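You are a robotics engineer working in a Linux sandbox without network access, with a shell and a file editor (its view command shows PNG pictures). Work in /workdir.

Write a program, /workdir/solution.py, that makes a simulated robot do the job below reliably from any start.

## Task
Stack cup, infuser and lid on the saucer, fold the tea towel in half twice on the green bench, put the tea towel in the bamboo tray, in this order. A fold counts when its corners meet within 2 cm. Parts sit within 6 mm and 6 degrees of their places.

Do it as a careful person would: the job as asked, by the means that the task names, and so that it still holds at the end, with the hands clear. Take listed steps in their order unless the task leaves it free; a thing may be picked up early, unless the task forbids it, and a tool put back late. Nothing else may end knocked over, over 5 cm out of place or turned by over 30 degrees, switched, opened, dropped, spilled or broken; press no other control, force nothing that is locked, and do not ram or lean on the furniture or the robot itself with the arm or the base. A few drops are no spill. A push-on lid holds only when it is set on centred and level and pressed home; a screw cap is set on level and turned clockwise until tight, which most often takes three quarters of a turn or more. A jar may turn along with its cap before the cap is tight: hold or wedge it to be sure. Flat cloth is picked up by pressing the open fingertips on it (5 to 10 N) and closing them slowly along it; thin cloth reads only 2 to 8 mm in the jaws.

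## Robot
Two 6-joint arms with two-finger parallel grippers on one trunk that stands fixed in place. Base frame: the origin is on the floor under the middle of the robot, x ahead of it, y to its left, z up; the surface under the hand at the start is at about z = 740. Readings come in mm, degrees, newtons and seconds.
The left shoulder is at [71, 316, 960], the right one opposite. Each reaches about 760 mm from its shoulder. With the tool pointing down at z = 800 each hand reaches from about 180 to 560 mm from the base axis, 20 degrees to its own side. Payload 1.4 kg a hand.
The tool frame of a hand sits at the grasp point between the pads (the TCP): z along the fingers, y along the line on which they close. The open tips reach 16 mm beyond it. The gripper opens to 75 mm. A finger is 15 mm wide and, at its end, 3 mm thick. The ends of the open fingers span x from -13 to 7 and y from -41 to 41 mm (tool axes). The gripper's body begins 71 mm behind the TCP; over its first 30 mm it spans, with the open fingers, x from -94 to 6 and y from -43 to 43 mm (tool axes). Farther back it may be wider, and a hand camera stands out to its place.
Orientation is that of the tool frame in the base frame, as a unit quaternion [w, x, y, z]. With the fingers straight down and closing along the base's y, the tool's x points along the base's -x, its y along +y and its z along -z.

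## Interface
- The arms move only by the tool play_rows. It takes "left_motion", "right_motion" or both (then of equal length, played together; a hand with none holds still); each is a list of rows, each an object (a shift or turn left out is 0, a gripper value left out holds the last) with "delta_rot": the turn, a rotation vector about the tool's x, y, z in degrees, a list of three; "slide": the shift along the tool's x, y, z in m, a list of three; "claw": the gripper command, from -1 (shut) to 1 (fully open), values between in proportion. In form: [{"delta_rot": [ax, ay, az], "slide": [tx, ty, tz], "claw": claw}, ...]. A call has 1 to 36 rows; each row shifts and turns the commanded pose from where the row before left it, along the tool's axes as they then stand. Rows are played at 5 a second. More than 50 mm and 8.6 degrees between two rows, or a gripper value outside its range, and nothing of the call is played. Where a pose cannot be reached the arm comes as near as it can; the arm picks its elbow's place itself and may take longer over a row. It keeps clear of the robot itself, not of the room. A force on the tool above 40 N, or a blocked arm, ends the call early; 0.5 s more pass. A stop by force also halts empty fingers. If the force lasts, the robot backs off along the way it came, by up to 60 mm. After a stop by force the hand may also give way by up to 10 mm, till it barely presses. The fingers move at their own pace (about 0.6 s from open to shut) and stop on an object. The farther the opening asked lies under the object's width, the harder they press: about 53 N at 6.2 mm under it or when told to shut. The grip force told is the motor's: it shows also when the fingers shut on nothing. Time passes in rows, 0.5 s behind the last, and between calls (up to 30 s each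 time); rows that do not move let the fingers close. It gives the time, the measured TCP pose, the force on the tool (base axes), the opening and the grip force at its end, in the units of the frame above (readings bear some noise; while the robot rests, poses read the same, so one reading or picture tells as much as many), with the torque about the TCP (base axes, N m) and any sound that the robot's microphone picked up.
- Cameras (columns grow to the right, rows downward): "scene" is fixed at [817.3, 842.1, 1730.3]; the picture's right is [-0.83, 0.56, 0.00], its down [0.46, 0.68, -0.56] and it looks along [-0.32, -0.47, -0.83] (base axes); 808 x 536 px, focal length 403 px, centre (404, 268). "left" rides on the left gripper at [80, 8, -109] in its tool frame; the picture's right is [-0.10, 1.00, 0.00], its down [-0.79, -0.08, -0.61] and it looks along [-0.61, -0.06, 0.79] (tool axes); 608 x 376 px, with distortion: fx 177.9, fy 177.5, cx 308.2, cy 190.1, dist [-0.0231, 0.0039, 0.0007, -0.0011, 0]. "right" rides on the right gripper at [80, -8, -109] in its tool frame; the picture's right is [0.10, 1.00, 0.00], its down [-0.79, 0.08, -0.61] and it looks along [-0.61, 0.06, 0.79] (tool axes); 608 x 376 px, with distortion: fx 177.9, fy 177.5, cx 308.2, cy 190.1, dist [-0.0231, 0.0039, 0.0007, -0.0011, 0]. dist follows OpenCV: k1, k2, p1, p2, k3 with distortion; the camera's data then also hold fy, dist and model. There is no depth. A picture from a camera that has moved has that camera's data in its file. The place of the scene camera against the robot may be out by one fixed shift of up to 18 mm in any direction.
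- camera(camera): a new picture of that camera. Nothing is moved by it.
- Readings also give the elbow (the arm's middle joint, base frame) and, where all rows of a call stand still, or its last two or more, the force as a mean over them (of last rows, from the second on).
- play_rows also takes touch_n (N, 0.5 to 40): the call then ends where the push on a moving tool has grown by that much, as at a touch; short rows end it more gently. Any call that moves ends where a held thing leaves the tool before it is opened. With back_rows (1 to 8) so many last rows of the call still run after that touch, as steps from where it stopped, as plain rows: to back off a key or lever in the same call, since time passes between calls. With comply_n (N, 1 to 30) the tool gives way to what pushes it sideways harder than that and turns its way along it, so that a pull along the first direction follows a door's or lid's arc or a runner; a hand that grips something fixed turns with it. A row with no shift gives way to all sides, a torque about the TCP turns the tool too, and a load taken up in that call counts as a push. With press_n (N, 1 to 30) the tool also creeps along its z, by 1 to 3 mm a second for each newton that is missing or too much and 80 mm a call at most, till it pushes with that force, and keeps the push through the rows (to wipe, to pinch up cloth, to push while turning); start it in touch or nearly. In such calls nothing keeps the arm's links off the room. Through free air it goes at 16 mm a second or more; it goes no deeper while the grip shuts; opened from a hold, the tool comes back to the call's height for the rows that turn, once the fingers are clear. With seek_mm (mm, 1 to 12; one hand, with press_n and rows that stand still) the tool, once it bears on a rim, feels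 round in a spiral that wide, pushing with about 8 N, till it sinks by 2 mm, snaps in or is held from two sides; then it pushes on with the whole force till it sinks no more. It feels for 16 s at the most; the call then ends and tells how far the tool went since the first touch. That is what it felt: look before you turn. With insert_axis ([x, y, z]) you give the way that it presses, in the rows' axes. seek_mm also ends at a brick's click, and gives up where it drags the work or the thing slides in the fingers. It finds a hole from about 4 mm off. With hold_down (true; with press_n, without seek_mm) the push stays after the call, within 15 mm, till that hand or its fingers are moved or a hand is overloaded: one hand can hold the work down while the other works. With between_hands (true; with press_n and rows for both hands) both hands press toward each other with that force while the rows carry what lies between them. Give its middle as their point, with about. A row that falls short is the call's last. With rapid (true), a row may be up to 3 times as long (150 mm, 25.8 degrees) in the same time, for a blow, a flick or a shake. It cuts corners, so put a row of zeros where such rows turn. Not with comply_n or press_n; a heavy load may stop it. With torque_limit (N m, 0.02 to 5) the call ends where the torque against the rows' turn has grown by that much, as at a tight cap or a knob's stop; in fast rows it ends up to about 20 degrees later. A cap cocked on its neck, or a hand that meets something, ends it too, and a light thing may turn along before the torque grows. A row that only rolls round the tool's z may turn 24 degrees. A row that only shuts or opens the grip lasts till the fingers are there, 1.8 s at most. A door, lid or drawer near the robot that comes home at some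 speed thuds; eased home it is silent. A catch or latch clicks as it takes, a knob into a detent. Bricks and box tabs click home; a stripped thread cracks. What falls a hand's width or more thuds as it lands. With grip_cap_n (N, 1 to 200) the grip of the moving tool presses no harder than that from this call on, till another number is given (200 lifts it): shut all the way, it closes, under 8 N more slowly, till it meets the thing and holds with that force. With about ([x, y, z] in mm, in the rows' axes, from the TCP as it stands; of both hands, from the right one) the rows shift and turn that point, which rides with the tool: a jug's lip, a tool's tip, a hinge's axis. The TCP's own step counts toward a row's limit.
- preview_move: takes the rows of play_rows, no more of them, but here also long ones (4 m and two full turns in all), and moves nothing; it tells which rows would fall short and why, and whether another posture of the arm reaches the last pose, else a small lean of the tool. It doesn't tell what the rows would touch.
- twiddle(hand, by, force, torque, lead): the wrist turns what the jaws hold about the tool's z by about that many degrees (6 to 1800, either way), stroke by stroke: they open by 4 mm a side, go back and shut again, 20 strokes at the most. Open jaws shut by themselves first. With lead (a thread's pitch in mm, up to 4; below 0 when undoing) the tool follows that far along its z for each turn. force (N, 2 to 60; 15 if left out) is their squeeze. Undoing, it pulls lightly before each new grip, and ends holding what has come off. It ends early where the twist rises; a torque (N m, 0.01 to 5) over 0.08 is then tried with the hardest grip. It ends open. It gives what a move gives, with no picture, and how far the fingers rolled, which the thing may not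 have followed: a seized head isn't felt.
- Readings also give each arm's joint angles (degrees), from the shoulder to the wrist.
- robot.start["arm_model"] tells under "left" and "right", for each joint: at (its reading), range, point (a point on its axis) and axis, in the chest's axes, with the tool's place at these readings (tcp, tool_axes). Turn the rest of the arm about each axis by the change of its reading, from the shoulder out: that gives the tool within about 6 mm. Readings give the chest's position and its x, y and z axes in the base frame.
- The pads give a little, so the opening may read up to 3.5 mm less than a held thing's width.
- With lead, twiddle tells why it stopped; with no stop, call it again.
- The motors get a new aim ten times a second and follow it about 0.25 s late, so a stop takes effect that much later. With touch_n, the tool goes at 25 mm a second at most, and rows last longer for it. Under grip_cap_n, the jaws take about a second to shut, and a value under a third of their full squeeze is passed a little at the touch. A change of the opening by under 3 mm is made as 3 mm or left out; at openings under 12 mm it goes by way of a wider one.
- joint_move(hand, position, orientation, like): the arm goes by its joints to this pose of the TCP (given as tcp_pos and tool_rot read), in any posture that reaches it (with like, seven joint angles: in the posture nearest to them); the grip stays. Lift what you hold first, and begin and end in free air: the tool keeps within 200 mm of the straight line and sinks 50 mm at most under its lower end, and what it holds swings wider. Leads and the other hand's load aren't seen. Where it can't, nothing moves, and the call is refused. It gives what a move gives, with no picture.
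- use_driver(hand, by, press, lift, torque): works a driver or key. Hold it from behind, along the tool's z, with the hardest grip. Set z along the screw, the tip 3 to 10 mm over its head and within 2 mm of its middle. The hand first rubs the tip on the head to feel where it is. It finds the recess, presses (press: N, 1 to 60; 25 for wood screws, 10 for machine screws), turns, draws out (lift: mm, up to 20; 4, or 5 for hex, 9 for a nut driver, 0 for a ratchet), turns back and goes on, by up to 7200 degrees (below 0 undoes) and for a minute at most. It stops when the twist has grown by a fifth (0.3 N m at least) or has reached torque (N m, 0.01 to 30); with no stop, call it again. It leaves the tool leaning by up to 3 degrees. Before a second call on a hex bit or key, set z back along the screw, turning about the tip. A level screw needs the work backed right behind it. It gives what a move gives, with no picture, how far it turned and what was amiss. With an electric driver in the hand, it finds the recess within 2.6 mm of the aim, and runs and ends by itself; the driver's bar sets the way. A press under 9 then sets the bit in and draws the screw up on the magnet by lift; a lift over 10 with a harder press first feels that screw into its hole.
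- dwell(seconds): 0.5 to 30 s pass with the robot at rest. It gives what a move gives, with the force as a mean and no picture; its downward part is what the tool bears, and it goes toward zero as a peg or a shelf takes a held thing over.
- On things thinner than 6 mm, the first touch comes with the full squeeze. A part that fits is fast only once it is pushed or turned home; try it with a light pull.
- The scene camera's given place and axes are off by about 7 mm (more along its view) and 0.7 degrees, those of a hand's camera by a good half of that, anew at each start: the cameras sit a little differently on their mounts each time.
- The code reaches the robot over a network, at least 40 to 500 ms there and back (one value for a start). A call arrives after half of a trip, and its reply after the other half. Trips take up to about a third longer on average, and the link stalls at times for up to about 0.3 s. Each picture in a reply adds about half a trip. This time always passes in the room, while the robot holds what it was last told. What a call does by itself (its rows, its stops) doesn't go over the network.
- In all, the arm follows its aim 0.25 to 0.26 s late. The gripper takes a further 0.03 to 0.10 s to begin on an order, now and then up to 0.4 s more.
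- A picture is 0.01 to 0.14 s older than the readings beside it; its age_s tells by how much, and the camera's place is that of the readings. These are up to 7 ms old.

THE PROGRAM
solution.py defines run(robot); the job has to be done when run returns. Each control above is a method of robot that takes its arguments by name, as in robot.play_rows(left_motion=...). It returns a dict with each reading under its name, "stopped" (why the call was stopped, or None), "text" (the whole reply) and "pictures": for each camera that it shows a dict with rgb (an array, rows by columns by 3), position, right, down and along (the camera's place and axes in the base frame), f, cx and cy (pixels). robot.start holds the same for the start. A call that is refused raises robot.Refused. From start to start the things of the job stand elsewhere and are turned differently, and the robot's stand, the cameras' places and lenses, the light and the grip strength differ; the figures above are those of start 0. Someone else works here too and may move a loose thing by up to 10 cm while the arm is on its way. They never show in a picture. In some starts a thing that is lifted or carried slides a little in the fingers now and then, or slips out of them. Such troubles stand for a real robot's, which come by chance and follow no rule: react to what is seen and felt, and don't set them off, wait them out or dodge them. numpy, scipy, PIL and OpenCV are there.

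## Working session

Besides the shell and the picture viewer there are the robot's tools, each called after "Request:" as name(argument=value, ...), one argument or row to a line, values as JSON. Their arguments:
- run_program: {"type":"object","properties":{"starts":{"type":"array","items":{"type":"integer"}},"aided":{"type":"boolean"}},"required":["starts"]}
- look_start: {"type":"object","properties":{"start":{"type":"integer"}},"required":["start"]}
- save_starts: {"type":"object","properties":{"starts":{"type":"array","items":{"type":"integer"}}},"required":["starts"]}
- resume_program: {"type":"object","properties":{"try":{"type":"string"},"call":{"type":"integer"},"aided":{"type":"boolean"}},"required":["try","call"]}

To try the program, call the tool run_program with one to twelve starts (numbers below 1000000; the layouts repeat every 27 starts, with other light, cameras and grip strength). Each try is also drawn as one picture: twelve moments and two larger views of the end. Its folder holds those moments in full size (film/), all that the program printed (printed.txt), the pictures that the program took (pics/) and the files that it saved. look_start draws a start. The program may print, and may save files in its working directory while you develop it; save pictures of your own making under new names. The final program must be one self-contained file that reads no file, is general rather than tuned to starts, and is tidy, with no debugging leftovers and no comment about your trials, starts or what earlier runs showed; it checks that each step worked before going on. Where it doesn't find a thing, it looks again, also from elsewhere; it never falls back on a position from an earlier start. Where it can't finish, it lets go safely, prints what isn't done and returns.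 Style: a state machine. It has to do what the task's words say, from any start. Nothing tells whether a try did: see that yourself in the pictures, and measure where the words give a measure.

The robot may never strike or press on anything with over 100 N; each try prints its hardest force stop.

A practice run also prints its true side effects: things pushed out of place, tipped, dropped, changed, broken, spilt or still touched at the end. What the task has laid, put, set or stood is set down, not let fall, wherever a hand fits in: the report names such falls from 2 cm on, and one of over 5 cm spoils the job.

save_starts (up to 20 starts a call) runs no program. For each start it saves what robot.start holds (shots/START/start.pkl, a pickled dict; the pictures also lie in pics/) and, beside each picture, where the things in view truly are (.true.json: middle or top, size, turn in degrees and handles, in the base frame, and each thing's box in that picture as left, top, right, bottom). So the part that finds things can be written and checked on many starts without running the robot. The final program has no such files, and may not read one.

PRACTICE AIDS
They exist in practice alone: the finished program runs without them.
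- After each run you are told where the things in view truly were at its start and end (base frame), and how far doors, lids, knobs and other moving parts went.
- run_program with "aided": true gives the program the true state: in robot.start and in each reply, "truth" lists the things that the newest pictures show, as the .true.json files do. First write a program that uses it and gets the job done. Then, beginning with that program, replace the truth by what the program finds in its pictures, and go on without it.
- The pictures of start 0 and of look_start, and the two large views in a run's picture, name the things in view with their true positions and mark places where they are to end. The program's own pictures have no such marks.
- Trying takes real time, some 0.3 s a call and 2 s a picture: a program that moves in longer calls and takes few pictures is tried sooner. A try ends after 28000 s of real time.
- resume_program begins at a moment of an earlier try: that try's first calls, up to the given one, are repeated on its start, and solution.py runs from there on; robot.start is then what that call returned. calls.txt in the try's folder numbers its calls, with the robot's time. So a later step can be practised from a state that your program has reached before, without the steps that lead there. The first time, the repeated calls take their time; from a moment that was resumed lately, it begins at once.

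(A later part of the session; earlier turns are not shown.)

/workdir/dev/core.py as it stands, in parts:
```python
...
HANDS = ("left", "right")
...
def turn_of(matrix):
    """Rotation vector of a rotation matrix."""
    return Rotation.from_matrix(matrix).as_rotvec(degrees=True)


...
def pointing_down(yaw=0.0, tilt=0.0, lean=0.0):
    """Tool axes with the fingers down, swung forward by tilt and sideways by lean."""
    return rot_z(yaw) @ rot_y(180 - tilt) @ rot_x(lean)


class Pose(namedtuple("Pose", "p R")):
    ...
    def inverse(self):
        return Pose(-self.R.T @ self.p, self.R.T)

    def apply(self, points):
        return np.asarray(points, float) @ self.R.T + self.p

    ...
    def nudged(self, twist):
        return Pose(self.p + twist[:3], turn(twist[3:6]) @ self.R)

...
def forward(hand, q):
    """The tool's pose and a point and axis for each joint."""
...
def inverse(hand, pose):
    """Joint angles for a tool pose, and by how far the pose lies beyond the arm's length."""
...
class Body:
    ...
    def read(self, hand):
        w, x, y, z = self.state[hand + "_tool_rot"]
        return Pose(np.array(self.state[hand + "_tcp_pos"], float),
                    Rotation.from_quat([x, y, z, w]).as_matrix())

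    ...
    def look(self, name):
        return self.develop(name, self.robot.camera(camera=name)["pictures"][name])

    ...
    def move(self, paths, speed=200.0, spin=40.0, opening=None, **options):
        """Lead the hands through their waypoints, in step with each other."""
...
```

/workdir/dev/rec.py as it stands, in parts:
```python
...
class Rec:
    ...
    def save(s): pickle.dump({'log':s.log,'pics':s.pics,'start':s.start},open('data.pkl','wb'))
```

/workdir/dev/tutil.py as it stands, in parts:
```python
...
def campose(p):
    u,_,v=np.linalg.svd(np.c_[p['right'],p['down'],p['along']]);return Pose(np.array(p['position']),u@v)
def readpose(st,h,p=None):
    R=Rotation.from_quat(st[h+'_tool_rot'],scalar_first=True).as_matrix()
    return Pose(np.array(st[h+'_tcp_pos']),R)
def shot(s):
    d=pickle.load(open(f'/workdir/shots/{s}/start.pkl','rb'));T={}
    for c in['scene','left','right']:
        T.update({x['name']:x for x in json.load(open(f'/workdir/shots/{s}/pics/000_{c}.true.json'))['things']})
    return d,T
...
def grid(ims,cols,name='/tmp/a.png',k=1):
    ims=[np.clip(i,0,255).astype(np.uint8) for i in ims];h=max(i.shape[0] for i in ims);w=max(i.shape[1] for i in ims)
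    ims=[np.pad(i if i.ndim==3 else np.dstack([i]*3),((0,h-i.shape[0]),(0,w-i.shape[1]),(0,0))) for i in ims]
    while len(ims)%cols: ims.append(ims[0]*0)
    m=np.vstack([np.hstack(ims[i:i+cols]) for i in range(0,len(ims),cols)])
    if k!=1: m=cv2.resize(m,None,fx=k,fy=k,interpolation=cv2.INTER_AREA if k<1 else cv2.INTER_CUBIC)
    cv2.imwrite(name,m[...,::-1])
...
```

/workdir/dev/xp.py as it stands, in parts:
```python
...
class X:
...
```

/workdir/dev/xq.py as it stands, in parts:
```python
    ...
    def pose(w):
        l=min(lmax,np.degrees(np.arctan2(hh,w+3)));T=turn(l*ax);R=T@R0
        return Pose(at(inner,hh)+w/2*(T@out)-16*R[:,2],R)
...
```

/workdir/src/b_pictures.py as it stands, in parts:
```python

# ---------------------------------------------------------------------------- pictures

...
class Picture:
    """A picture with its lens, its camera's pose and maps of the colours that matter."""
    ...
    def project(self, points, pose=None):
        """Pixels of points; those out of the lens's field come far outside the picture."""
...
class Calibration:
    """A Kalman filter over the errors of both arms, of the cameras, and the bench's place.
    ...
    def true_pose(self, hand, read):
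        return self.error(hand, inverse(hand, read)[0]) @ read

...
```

View /workdir/start0/pics/000_scene.png

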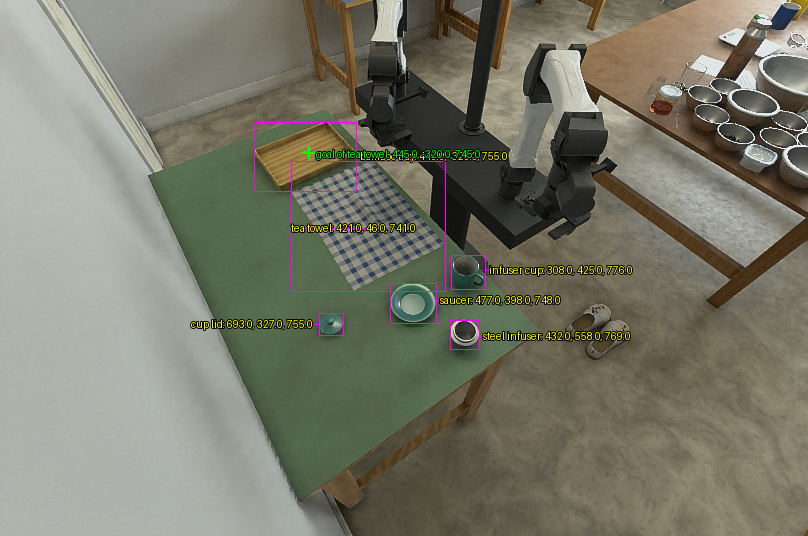

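View /workdir/start0/pics/000_left.png

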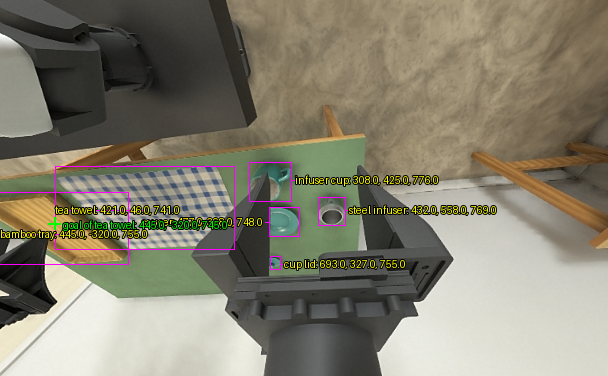

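```bash
cd /workdir; python3 - <<'E'
import sys;sys.path.insert(0,'/workdir/dev')
from tutil import *
for run in ('004_start2','004_start24'):
    d=pickle.load(open(f'runs/{run}/data.pkl','rb'))
    print(type(d), d.keys() if isinstance(d,dict) else len(d))
    pics=d['pics']
    for i,p in enumerate(pics):
        print(i,p['cam'],p.get('tag'),np.round(p['position']),np.round(p['along'],2), [k for k in p.keys()] if i==0 else '')
E
```

```text
<class 'dict'> dict_keys(['log', 'pics', 'start'])
0 scene parked [ 738.  945. 1626.] [-0.21 -0.63 -0.75] ['position', 'right', 'down', 'along', 'f', 'cx', 'cy', 'age_s', 'rgb', 'cam', 'tag', 'truth', 'state']
1 left cal [ 260.  -16. 1008.] [ 0.6  -0.02 -0.8 ] 
2 left cal [ 325.  182. 1056.] [ 0.28 -0.38 -0.88] 
3 left cal [377. 188. 963.] [ 0.88 -0.21 -0.43] 
4 left cal [262. 169. 959.] [ 0.78 -0.38 -0.49] 
5 left cal [252. 120. 990.] [ 0.53 -0.27 -0.8 ] 
6 left cal [287. 343. 946.] [ 0.41 -0.67 -0.62] 
7 left cal [448. 230. 946.] [ 0.82 -0.09 -0.56] 
8 left cal [ 192.  152. 1012.] [ 0.87  0.24 -0.42] 
9 scene cal [ 738.  945. 1626.] [-0.21 -0.63 -0.75] 
10 left cal [388. 225. 976.] [ 0.7  -0.2  -0.69] 
11 left cal [389. 320. 923.] [ 0.21 -0.89 -0.41] 
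12 left cal [426. 183. 942.] [ 0.89 -0.26 -0.38] 
13 left cal [282. 271. 972.] [ 0.61 -0.24 -0.75] 
14 left cal [257. 204. 999.] [ 0.83 -0.44 -0.35] 
15 left cal [370. 306. 982.] [ 0.43 -0.86 -0.29] 
16 left cal [203. 217. 967.] [ 0.6  -0.27 -0.75] 
17 left cal [231. 204. 981.] [ 0.44 -0.76 -0.48] 
18 scene cal [ 738.  945. 1626.] [-0.21 -0.63 -0.75] 
19 left cal [ 347.  121. 1064.] [ 0.66  0.01 -0.75] 
20 left cal [286. 289. 989.] [ 0.22 -0.92 -0.32] 
21 left cal [ 235.   72. 1070.] [ 0.55  0.08 -0.83] 
22 left cal [384. 129. 952.] [ 0.65 -0.31 -0.69] 
23 left cal [219. -60. 998.] [ 0.87 -0.25 -0.43] 
24 left cal [447. 186. 939.] [ 0.47 -0.67 -0.57] 
25 right cal [ 258.   20. 1018.] [ 0.87 -0.11 -0.48] 
26 right cal [369.  36. 966.] [ 0.94  0.17 -0.3 ] 
27 right cal [ 202.   11. 1004.] [ 0.73 -0.15 -0.67] 
28 right cal [412. -88. 951.] [ 0.2   0.81 -0.55] 
29 right cal [200.  20. 924.] [ 0.87  0.28 -0.41] 
30 right cal [ 301. -175. 1007.] [ 0.19  0.5  -0.85] 
31 right cal [ 210.  -74. 1036.] [ 0.67  0.37 -0.64] 
32 right cal [ 322.  -74. 1022.] [ 0.23  0.64 -0.74] 
33 scene cal [ 738.  945. 1626.] [-0.21 -0.63 -0.75] 
34 right cal [ 292.  -15. 1019.] [ 0.62  0.14 -0.77] 
35 right cal [ 201. -106.  940.] [ 0.91  0.21 -0.35] 
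36 right cal [368. -56. 965.] [ 0.91 -0.09 -0.41] 
37 right cal [ 359. -209.  968.] [-0.12  0.65 -0.75] 
38 right cal [216.   4. 981.] [ 0.83  0.27 -0.5 ] 
39 right cal [468. -80. 950.] [-0.13  0.76 -0.64] 
40 right cal [264. -98. 995.] [ 0.57  0.03 -0.82] 
41 right cal [418. -64. 986.] [ 0.88  0.3  -0.36] 
42 scene cal [ 738.  945. 1626.] [-0.21 -0.63 -0.75] 
43 right cal [ 282.  -89. 1034.] [ 0.57  0.06 -0.82] 
44 right cal [296. -37. 991.] [ 0.42  0.17 -0.89] 
45 right cal [296.  76. 986.] [ 0.9   0.16 -0.41] 
46 right cal [ 291. -152. 1007.] [ 0.14  0.7  -0.7 ] 
47 right cal [ 243. -160. 1002.] [ 0.38  0.19 -0.91] 
48 right cal [274.  79. 956.] [ 0.66 -0.18 -0.73] 
49 left infuser cup [ 180.  345. 1029.] [ 0.6   0.12 -0.79] 
50 left saucer [ 374.  378. 1029.] [ 0.62  0.08 -0.78] 
51 left saucer [373. 378. 960.] [ 0.61  0.08 -0.79] 
52 left saucer [273. 356. 894.] [ 0.91  0.14 -0.39] 
53 left saucer [263. 354. 850.] [ 0.98  0.16 -0.13] 
54 left cup lid [ 321.  500. 1030.] [ 0.53  0.31 -0.79] 
55 left cup lid [323. 502. 961.] [ 0.53  0.31 -0.79] 
56 left cup lid [238. 439. 893.] [ 0.78  0.49 -0.39] 
57 left cup lid [230. 434. 851.] [ 0.83  0.54 -0.13] 
58 left steel infuser [476. 334. 995.] [ 0.86  0.   -0.51] 
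59 left steel infuser [483. 336. 936.] [ 0.79 -0.01 -0.61] 
60 left steel infuser [408. 331. 892.] [ 0.92  0.   -0.39] 
61 left steel infuser [394. 330. 851.] [ 0.99  0.01 -0.14] 
62 scene end [ 738.  945. 1626.] [-0.21 -0.63 -0.75] 
63 right end [ 160. -446. 1055.] [ 0.5  -0.56 -0.66] 
<class 'dict'> dict_keys(['log', 'pics', 'start'])
0 scene parked [ 792. -759. 1853.] [-0.25  0.51 -0.82] ['position', 'right', 'down', 'along', 'f', 'cx', 'cy', 'age_s', 'rgb', 'cam', 'tag', 'truth', 'state']
1 left cal [347. -39. 901.] [ 0.93 -0.   -0.35] 
2 left cal [ 298.  127. 1048.] [ 0.28 -0.67 -0.69] 
3 left cal [ 212.   90. 1053.] [ 0.68  0.1  -0.73] 
4 left cal [334.  86. 940.] [-0.   -0.93 -0.38] 
5 left cal [302. 111. 968.] [ 0.76 -0.42 -0.5 ] 
6 left cal [ 367.   96. 1019.] [-0.1  -0.53 -0.84] 
7 left cal [457.  84. 972.] [ 0.86 -0.34 -0.38] 
8 left cal [ 323.   30. 1034.] [ 0.56 -0.55 -0.61] 
9 scene cal [ 792. -759. 1853.] [-0.25  0.51 -0.82] 
10 left cal [436.  83. 992.] [ 0.85  0.18 -0.49] 
11 left cal [ 228.   54. 1008.] [ 0.71 -0.25 -0.66] 
12 left cal [212.  61. 999.] [ 0.52 -0.01 -0.85] 
13 left cal [ 241.  -11. 1001.] [ 0.51 -0.61 -0.6 ] 
14 left cal [341. -46. 957.] [ 0.86  0.21 -0.47] 
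15 left cal [ 368.  -14. 1027.] [-0.21 -0.79 -0.58] 
16 left cal [252.   7. 988.] [ 0.46  0.02 -0.89] 
17 left cal [ 265.  110. 1050.] [ 0.21 -0.48 -0.85] 
18 scene cal [ 792. -759. 1853.] [-0.25  0.51 -0.82] 
19 left cal [188. 136. 909.] [ 0.86 -0.39 -0.32] 
20 left cal [242. 136. 985.] [ 0.86 -0.31 -0.42] 
21 left cal [ 380.   75. 1030.] [ 0.78 -0.24 -0.58] 
22 left cal [ 383.  210. 1012.] [-0.32 -0.75 -0.58] 
23 left cal [241.  52. 953.] [ 0.75  0.04 -0.66] 
24 left cal [ 276. -109.  995.] [ 0.89  0.02 -0.45] 
25 right cal [ 161. -103.  942.] [ 0.91  0.25 -0.34] 
26 right cal [ 256.  -88. 1045.] [ 0.4   0.23 -0.88] 
27 right cal [ 260. -105. 1076.] [ 0.46 -0.   -0.89] 
28 right cal [ 372. -282. 1018.] [ 0.66  0.33 -0.67] 
29 right cal [ 413. -183. 1016.] [ 0.87  0.3  -0.4 ] 
30 right cal [235.  24. 941.] [ 0.84  0.32 -0.45] 
31 right cal [298. -82. 951.] [ 0.84  0.07 -0.53] 
32 right cal [397. -38. 949.] [ 0.94 -0.05 -0.33] 
33 scene cal [ 792. -759. 1853.] [-0.25  0.51 -0.82] 
34 right cal [ 294. -186.  953.] [ 0.89 -0.09 -0.44] 
35 right cal [244. -38. 978.] [ 0.85  0.25 -0.46] 
36 right cal [ 290. -136.  998.] [ 0.85  0.25 -0.47] 
37 right cal [ 281. -167. 1076.] [ 0.41  0.1  -0.91] 
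38 right cal [ 384. -155.  935.] [ 0.84  0.23 -0.49] 
39 right cal [ 313. -238.  990.] [ 0.48  0.54 -0.69] 
40 right cal [ 247. -295.  959.] [ 0.91  0.21 -0.36] 
41 right cal [ 243.   18. 1015.] [ 0.57  0.05 -0.82] 
42 scene cal [ 792. -759. 1853.] [-0.25  0.51 -0.82] 
43 right cal [ 173. -241.  946.] [ 0.91 -0.05 -0.41] 
44 right cal [ 313. -367. 1055.] [ 0.23  0.65 -0.73] 
45 right cal [ 362. -286.  959.] [ 0.9   0.24 -0.37] 
46 right cal [ 438. -186. 1001.] [ 0.76  0.21 -0.61] 
47 right cal [ 224. -205.  965.] [ 0.81  0.11 -0.57] 
48 right cal [ 408. -267.  995.] [ 0.95 -0.04 -0.3 ] 
49 left infuser cup [ 245.  294. 1030.] [ 0.61 -0.1  -0.79] 
50 left infuser cup [244. 297. 960.] [ 0.6  -0.1  -0.79] 
51 left saucer [ 388.  259. 1029.] [ 0.6  -0.16 -0.78] 
52 left saucer [389. 258. 960.] [ 0.59 -0.16 -0.79] 
53 left saucer [287. 273. 895.] [ 0.9  -0.2  -0.39] 
54 left saucer [277. 275. 851.] [ 0.97 -0.21 -0.13] 
55 left cup lid [483. 377. 989.] [ 0.88  0.07 -0.47] 
56 left cup lid [488. 374. 927.] [ 0.82  0.07 -0.57] 
57 left cup lid [418. 364. 896.] [ 0.92  0.09 -0.38] 
58 left cup lid [408. 363. 849.] [ 0.99  0.09 -0.13] 
59 left steel infuser [494. 250. 983.] [ 0.89 -0.18 -0.42] 
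60 left steel infuser [501. 250. 925.] [ 0.84 -0.17 -0.52] 
61 left steel infuser [432. 259. 892.] [ 0.9  -0.18 -0.39] 
62 left steel infuser [421. 261. 850.] [ 0.97 -0.19 -0.13] 
63 scene end [ 792. -759. 1853.] [-0.25  0.51 -0.82] 
64 right end [ 166. -450. 1052.] [ 0.51 -0.55 -0.66] 
```

```bash
cd /workdir; python3 - <<'E'
import sys;sys.path.insert(0,'/workdir/dev')
from tutil import *
d=pickle.load(open(f'runs/004_start24/data.pkl','rb'))
pics=d['pics']
ims=[np.array(pics[i]['rgb'])[::-1,::-1][60:376,130:480] for i in (49,50,51,52,53,54,55,56,58,59,60,62)]
grid(ims,4)
E
```

```text
(no output)
```

View /tmp/a.png

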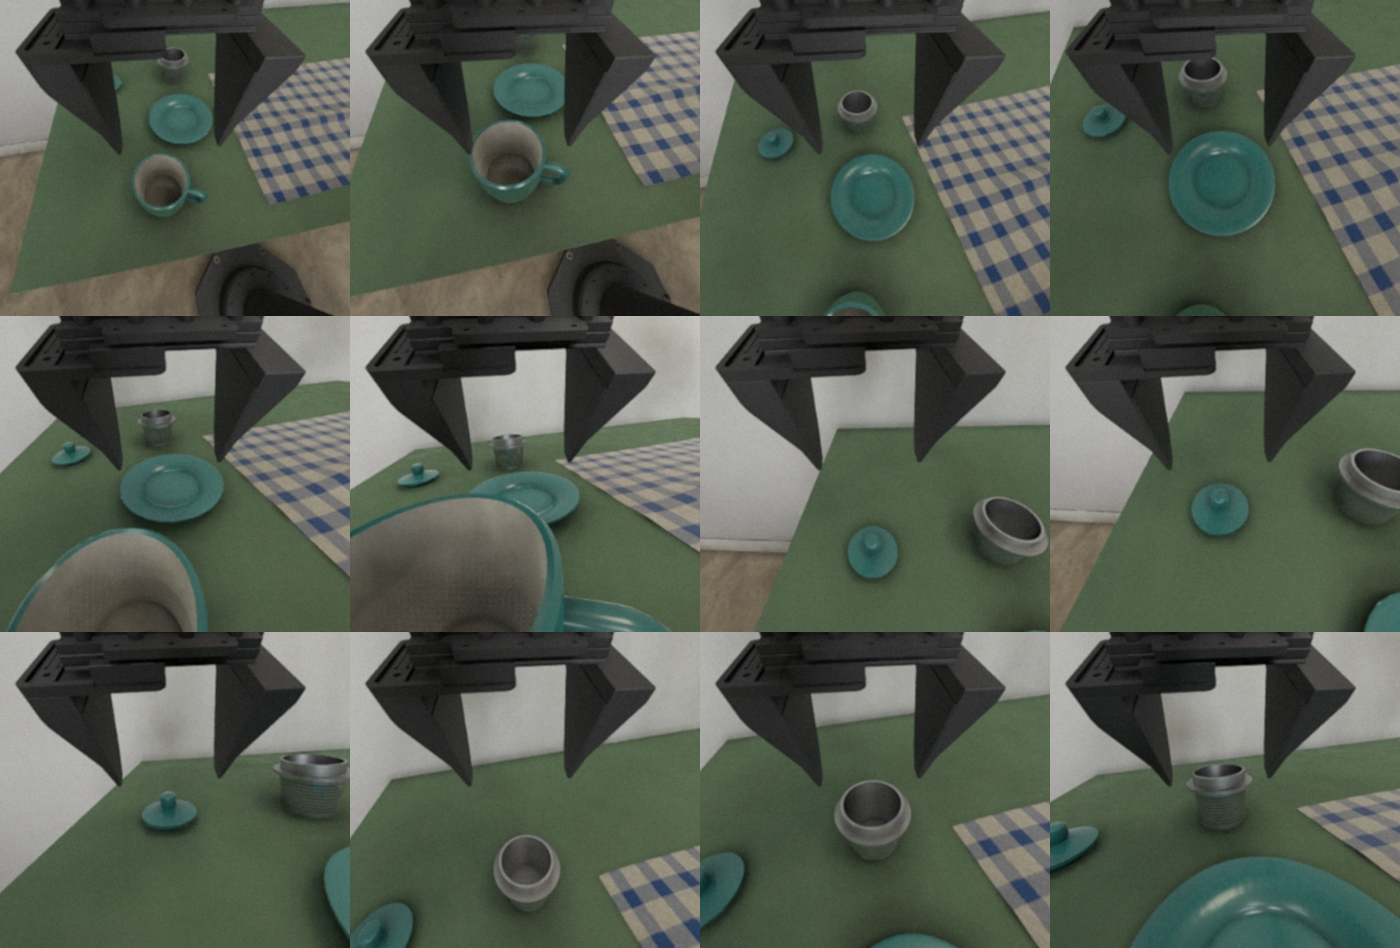

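```bash
cd /workdir; python3 - <<'E'
import sys;sys.path.insert(0,'/workdir/dev')
from tutil import *
ims=[]
for s in range(40):
    d,T=shot(s);p=d['pictures']['scene'];P=Picture(p,campose(p));row=[]
    for n in('saucer','infuser cup','steel infuser','cup lid'):
        if n not in T: row.append(np.zeros((84,84,3)));continue
        c=P.project(np.array([T[n]['centre']]))[0].astype(int)
        im=np.pad(np.array(p['rgb']),((40,40),(40,40),(0,0)))[c[1]+12:c[1]+68,c[0]+12:c[0]+68]
        row.append(cv2.resize(im,(84,84),interpolation=cv2.INTER_CUBIC))
    im=np.ascontiguousarray(np.hstack(row).astype(np.uint8));cv2.putText(im,str(s),(2,12),0,.45,(255,255,0),1);ims.append(im)
grid(ims,4)
import collections
for n in('saucer','infuser cup','steel infuser','cup lid','bamboo tray'):
    print(n,collections.Counter(tuple(shot(s)[1][n]['size']) for s in range(40) if n in shot(s)[1]))
E
```

```text
saucer Counter({(124.0, 124.0, 17.0): 40})
infuser cup Counter({(101.0, 71.0, 72.0): 40})
steel infuser Counter({(72.0, 72.0, 58.0): 40})
cup lid Counter({(62.0, 62.0, 31.0): 40})
bamboo tray Counter({(225.0, 300.0, 30.0): 24})
```

View /tmp/a.png

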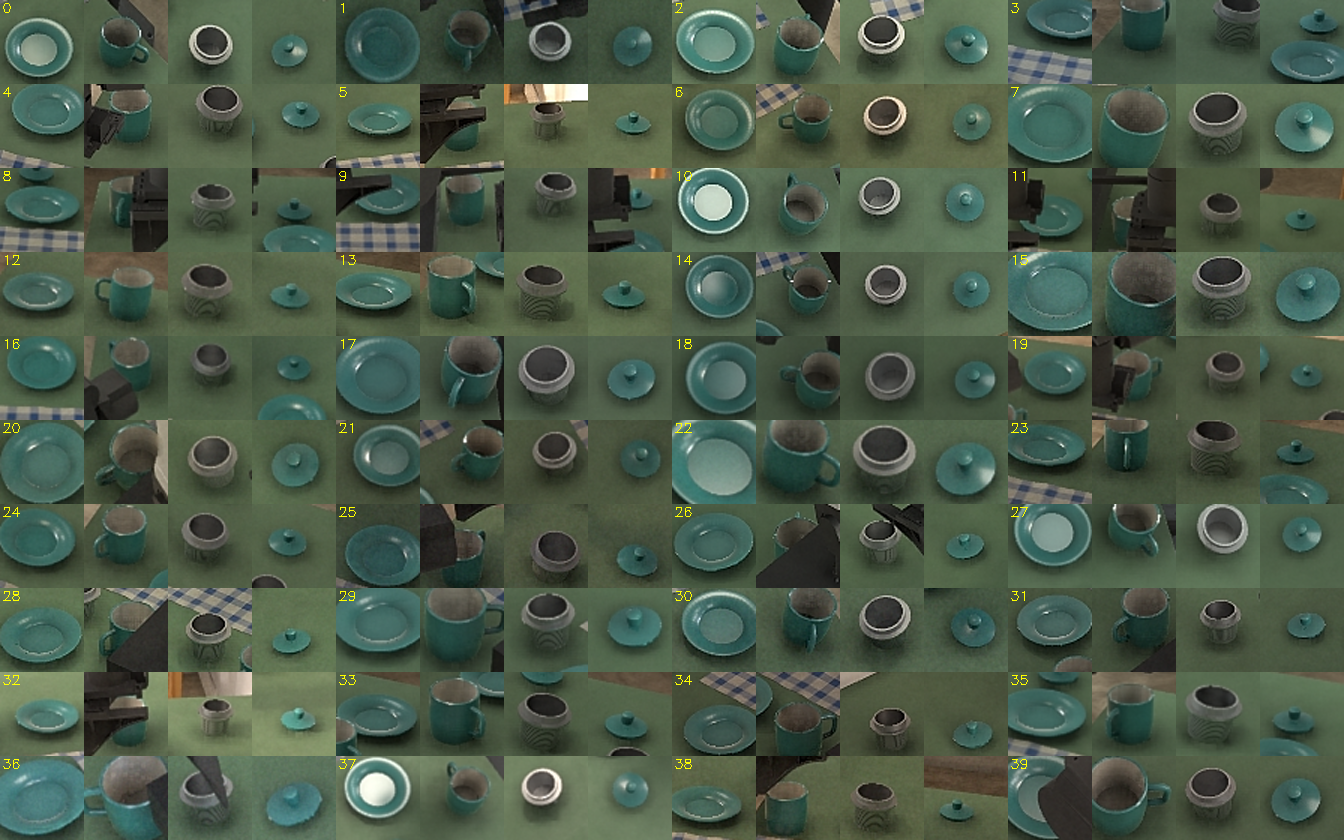

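```bash
cd /workdir; cat > solution.py <<'E'
import sys;sys.path.insert(0,'/workdir/dev')
from xq import *
def rows(a,b): return [{'slide':((b.p-a.p)@a.R/1000).tolist(),'delta_rot':turn_of(a.R.T@b.R).tolist()}]
def run(robot):
    x=X(robot);b=x.b
    def pv(tag,**G):
        k={}
        for h,L in G.items():
            L=[b.read(h)]+L;k[h+'_motion']=sum([rows(p,q) for p,q in zip(L,L[1:])],[])
        t=time.time()
        try: r=robot.preview_move(**k);print(tag,round(time.time()-t,2),{a:v for a,v in r.items() if a!='truth'})
        except robot.Refused as e: print(tag,'REFUSED',e)
    P=lambda x_,y,z,yw,t,l=0:Pose(np.array([x_,y,z],float),pointing_down(yw,t,l))
    pv('ok',left=[P(400,300,850,0,10)])
    pv('far',left=[P(400,300,850,0,10),P(700,300,850,0,10),P(400,300,850,0,10)])
    pv('body',left=[P(400,300,850,0,10),P(215,300,808,0,0)])
    pv('body2',left=[P(400,300,850,0,10),P(215,300,808,0,30)])
    pv('arms',left=[P(500,200,850,0,30),P(560,0,760,0,35)],right=[P(400,-200,850,0,10),P(320,0,760,0,10)])
    pv('arms ok',left=[P(500,200,850,0,30),P(560,0,760,0,32)],right=[P(400,-200,850,0,10),P(320,0,760,0,25)])
    pv('roll',left=[P(400,300,850,0,10),P(400,300,850,90,10),P(400,300,850,150,10)])
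    b.move({'left':[P(420,330,900,0,0)],'right':[P(420,-150,860,90,0)]});x.r.tag='a';b.look('scene');b.look('left');b.look('right')
    b.move({'left':[P(420,230,820,-90,45)],'right':[P(450,-50,860,0,0)]});x.r.tag='b';b.look('scene');b.look('left');b.look('right')
    b.move({'left':[P(330,230,830,-90,45)],'right':[P(450,0,860,20,45)]});x.r.tag='c';b.look('scene');b.look('left');b.look('right')
    b.move({'left':[P(800,300,900,0,0)]});print(b.state['text'][-700:], b.state.keys())
    x.r.save()
E
echo
```

```text
(no output)
```

Request:
run_program(
  starts=[22],
  aided=true,
)

```text
start 22: the program ran to its end; ended at 15 s after 20 calls; force stops 0; side effects: none; picture: runs/039_start22/film.png
truly, at the start (base frame, mm): saucer middle [382.0, 490.0, 748.0], turned 90.0 degrees; infuser cup middle [291.0, 305.0, 776.0], turned 139.0 degrees; steel infuser middle [534.0, 354.0, 769.0], turned 4.0 degrees; cup lid middle [660.0, 500.0, 755.0], turned 4.0 degrees; tea towel middle [459.0, 31.0, 741.0], its own corners [[253.0, -151.0, 741.0], [554.0, -229.0, 741.0], [668.0, 214.0, 741.0], [363.0, 291.0, 743.0]], 99% lying open; green bench top [545.0, 0.0, 740.0], turned -90.0 degrees; linen tray top [395.0, -370.0, 745.0], turned -90.0 degrees; bamboo tray middle [395.0, -370.0, 755.0], turned -90.0 degrees
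truly, at the end (base frame, mm): saucer middle [382.0, 490.0, 748.0], turned 90.0 degrees; infuser cup middle [291.0, 305.0, 776.0], turned 139.0 degrees; steel infuser middle [534.0, 354.0, 769.0], turned 4.0 degrees; cup lid middle [660.0, 500.0, 755.0], turned 4.0 degrees; tea towel middle [459.0, 31.0, 741.0], its own corners [[253.0, -151.0, 741.0], [554.0, -229.0, 741.0], [668.0, 214.0, 741.0], [363.0, 291.0, 743.0]], 99% lying open; green bench top [545.0, 0.0, 740.0], turned -90.0 degrees; bamboo tray middle [395.0, -370.0, 755.0], turned -90.0 degrees
s)", 'left hand would fall short': "row 2 (row 2: the arm would meet the robot's body; short by 36.0 mm and 4.0 degrees; no clear posture reaches the last pose from here; it does with the tool turned by [-18.0, 21.0, -11.0] degrees about the base axes)", 'pictures': {}}
arms 0.51 {'stopped': None, 'text': 'left hand would fall short: row 2 (row 2: the arm would meet the other arm; short by 30.0 mm and 1.0 degrees; no clear posture reaches the last pose from here; it does with the tool turned by [-12.0, 0.0, -9.0] degrees about the base axes)', 'left hand would fall short': 'row 2 (row 2: the arm would meet the other arm; short by 30.0 mm and 1.0 degrees; no clear posture reaches the last pose from here; it does with the tool turned by [-12.0, 0.0, -9.0] degrees about the base axes)', 'pictures': {}}
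arms ok 0.54 {'stopped': None, 'text': 'every row is in reach', 'every row is in reach': '', 'pictures': {}}
roll 0.39 {'stopped': None, 'text': 'left hand would fall short: row 3 (row 3: joint 6 at its end (1 is at the shoulder); short by 1.0 mm and 31.0 degrees; no clear posture reaches the last pose from here)', 'left hand would fall short': 'row 3 (row 3: joint 6 at its end (1 is at the shoulder); short by 1.0 mm and 31.0 degrees; no clear posture reaches the last pose from here)', 'pictures': {}}
eft_joint angles: [1.0, 69.3, 0.0, 18.8, 77.9, 69.8, -40.3]
left_elbow: [327.1, 294.9, 1053.1]
left hand out of reach, approached as far as the arm can: row 8 (row 8: the arm can't take that pose from this posture; short by 37.0 mm and 7.0 degrees)
right_tcp_pos: [446.6, 21.5, 872.4]
right_tool_rot: [0.391, -0.124, 0.904, 0.12]
right_wrist_force: [1.6, 1.3, -1.2]
right_moment: [-0.03, 0.01, 0.02]
right_width: 74.9
right_grasp_force: 0.0
right_joint angles: [42.2, 26.8, 0.0, 107.9, -1.7, 102.9, 20.9]
right_elbow: [162.9, -207.1, 1196.0]
left joints allow a turn about the tool's z of: [70.0, 0.0]
chest position: [0.0, -0.0, 960.1]
chest axes: [[1.0, 0.0, 0.0], [0.0, 1.0, 0.0], [0.0, 0.0, 1.0]] dict_keys(['stopped', 'text', 't', 'left_tcp_pos', 'left_tool_rot', 'left_wrist_force', 'left_moment', 'left_width', 'left_grasp_force', 'left_joint angles', 'left_elbow', 'left hand out of reach, approached as far as the arm can', 'right_tcp_pos', 'right_tool_rot', 'right_wrist_force', 'right_moment', 'right_width', 'right_grasp_force', 'right_joint angles', 'right_elbow', "left joints allow a turn about the tool's z of", 'chest position', 'chest axes', 'truth', 'pictures'])
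```

```bash
cd /workdir; head -c 2500 runs/039_start22/printed.txt; python3 - <<'E'
import sys;sys.path.insert(0,'/workdir/dev')
from tutil import *
d=pickle.load(open(f'runs/039_start22/data.pkl','rb'))
ims=[]
for p in d['pics']:
    im=np.array(p['rgb'])
    if p['cam']=='scene' : ims.append(cv2.resize(im,(608,403),interpolation=cv2.INTER_AREA))
    else: ims.append(im[::-1,::-1])
grid(ims,3,k=.8)
E
```

```text
ok 0.78 {'stopped': None, 'text': 'every row is in reach', 'every row is in reach': '', 'pictures': {}}
far 0.45 {'stopped': None, 'text': "left hand would fall short: row 2, 3 (row 2: the arm can't take that pose from this posture; short by 123.0 mm and 0.0 degrees; another posture of the arm reaches the last pose)", 'left hand would fall short': "row 2, 3 (row 2: the arm can't take that pose from this posture; short by 123.0 mm and 0.0 degrees; another posture of the arm reaches the last pose)", 'pictures': {}}
body 0.55 {'stopped': None, 'text': "left hand would fall short: row 2 (row 2: the arm would meet the robot's body; short by 11.0 mm and 1.0 degrees; no clear posture reaches the last pose from here; it does with the tool turned by [-15.0, 0.0, 0.0] degrees about the base axes)", 'left hand would fall short': "row 2 (row 2: the arm would meet the robot's body; short by 11.0 mm and 1.0 degrees; no clear posture reaches the last pose from here; it does with the tool turned by [-15.0, 0.0, 0.0] degrees about the base axes)", 'pictures': {}}
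body2 0.41 {'stopped': None, 'text': "left hand would fall short: row 2 (row 2: the arm would meet the robot's body; short by 36.0 mm and 4.0 degrees; no clear posture reaches the last pose from here; it does with the tool turned by [-18.0, 21.0, -11.0] degrees about the base axes)", 'left hand would fall short': "row 2 (row 2: the arm would meet the robot's body; short by 36.0 mm and 4.0 degrees; no clear posture reaches the last pose from here; it does with the tool turned by [-18.0, 21.0, -11.0] degrees about the base axes)", 'pictures': {}}
arms 0.51 {'stopped': None, 'text': 'left hand would fall short: row 2 (row 2: the arm would meet the other arm; short by 30.0 mm and 1.0 degrees; no clear posture reaches the last pose from here; it does with the tool turned by [-12.0, 0.0, -9.0] degrees about the base axes)', 'left hand would fall short': 'row 2 (row 2: the arm would meet the other arm; short by 30.0 mm and 1.0 degrees; no clear posture reaches the last pose from here; it does with the tool turned by [-12.0, 0.0, -9.0] degrees about the base axes)', 'pictures': {}}
arms ok 0.54 {'stopped': None, 'text': 'every row is in reach', 'every row is in reach': '', 'pictures': {}}
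roll 0.39 {'stopped': None, 'text': 'left hand would fall short: row 3 (row 3: joint 6 at its end (1 is at the shoulder); short by 1.0 mm and 31.0 degrees; no clear posture reaches the last pose from here)', 'left hand would fall short':
```

View /tmp/a.png

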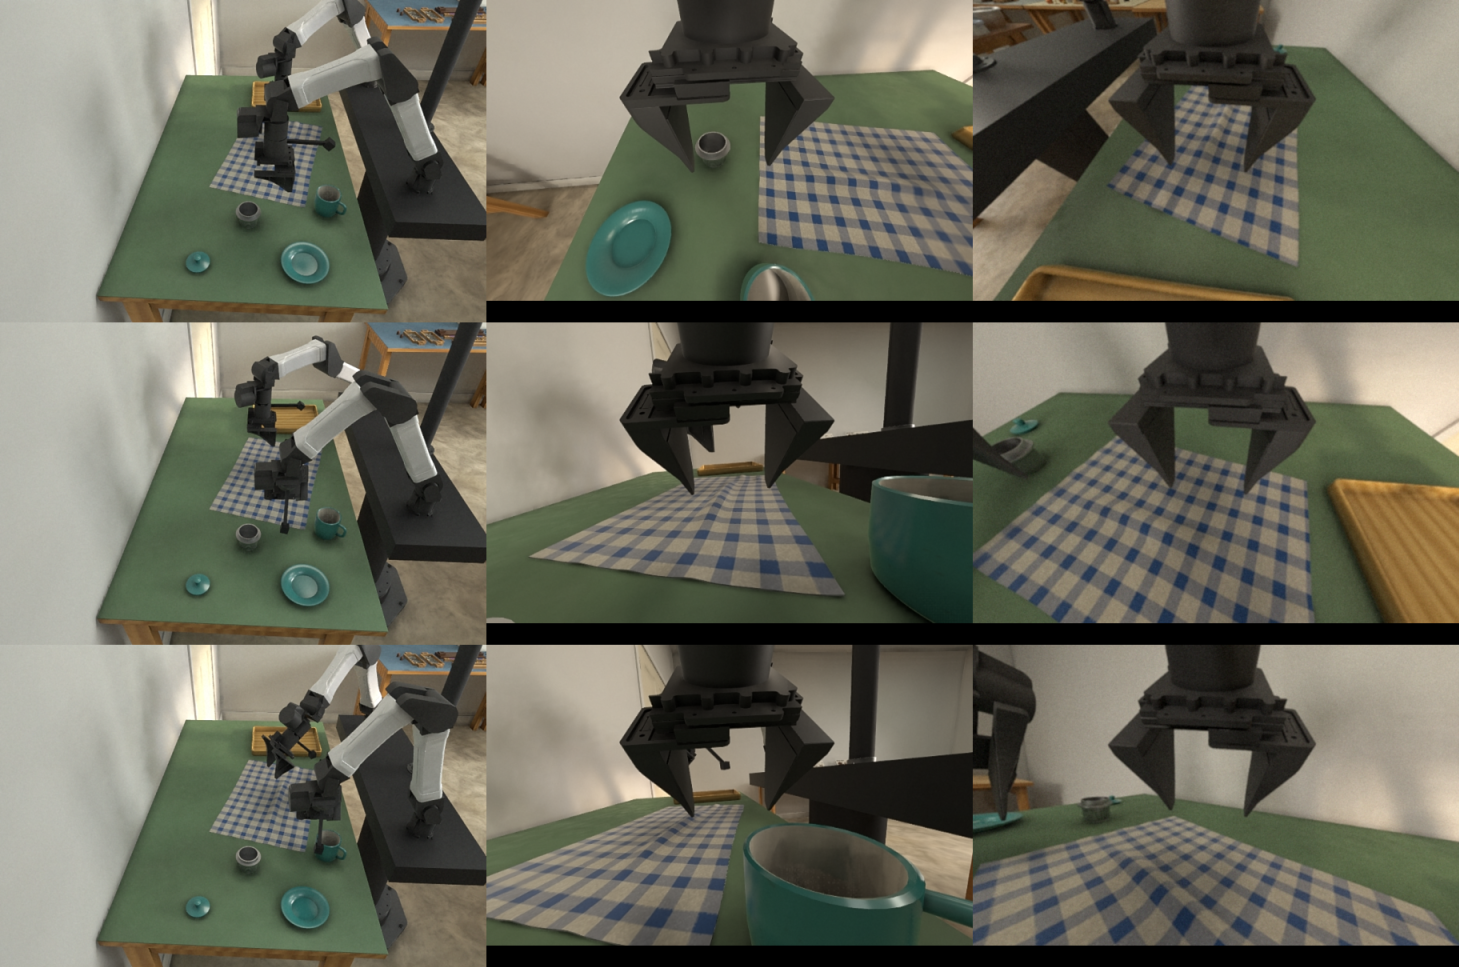

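```bash
cd /workdir; cat > /tmp/sph.py <<'E'
import sys;sys.path.insert(0,'/workdir/dev')
from tutil import *
HAND_BALLS=np.array([[80,0,-112,20],[45,0,-122,12],[-20,0,-88,36],[-68,0,-88,36],[-44,0,-120,40],[-44,0,-165,42]],float)
def balls(h,pose):
    q=inverse(h,pose)[0];_,pts,ax=forward(h,q)
    L=[np.c_[pose.apply(HAND_BALLS[:,:3]),HAND_BALLS[:,3]]]
    return L[0],pts
d=pickle.load(open(f'runs/039_start22/data.pkl','rb'))
ims=[]
for p in d['pics']:
    if p['cam']!='scene': continue
    cal=Calibration([0,0]);cal.x=d['pics'][-1]['x']
    P=Picture(p,campose(p).nudged(cal.x[42:48]));k=3
    im=cv2.resize(np.array(p['rgb']),None,fx=k,fy=k,interpolation=cv2.INTER_CUBIC);im=np.clip(im.astype(float)**.8*3.2,0,255).astype(np.uint8)
    for h in HANDS:
        B,pts=balls(h,cal.true_pose(h,readpose(p['state'],h)))
        for b in B:
            u=(P.project(b[None,:3])[0]+.5)*k;r=b[3]*P.focal[0]/((b[:3]-P.pose.p)@P.pose.R[:,2])*k
            cv2.circle(im,tuple(u.astype(int)),int(r),(255,0,0),1)
        U=((P.project(pts)+.5)*k).astype(int)
        cv2.polylines(im,[U],False,(255,255,0),1)
        for pt,u in zip(pts,U): cv2.circle(im,tuple(u),int(50*P.focal[0]/((pt-P.pose.p)@P.pose.R[:,2])*k),(255,255,0),1)
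    ims.append(im[0:1150,1050:2350])
grid(ims[:2],2,k=.62)
E
python3 /tmp/sph.py
```

```text
(no output)
```

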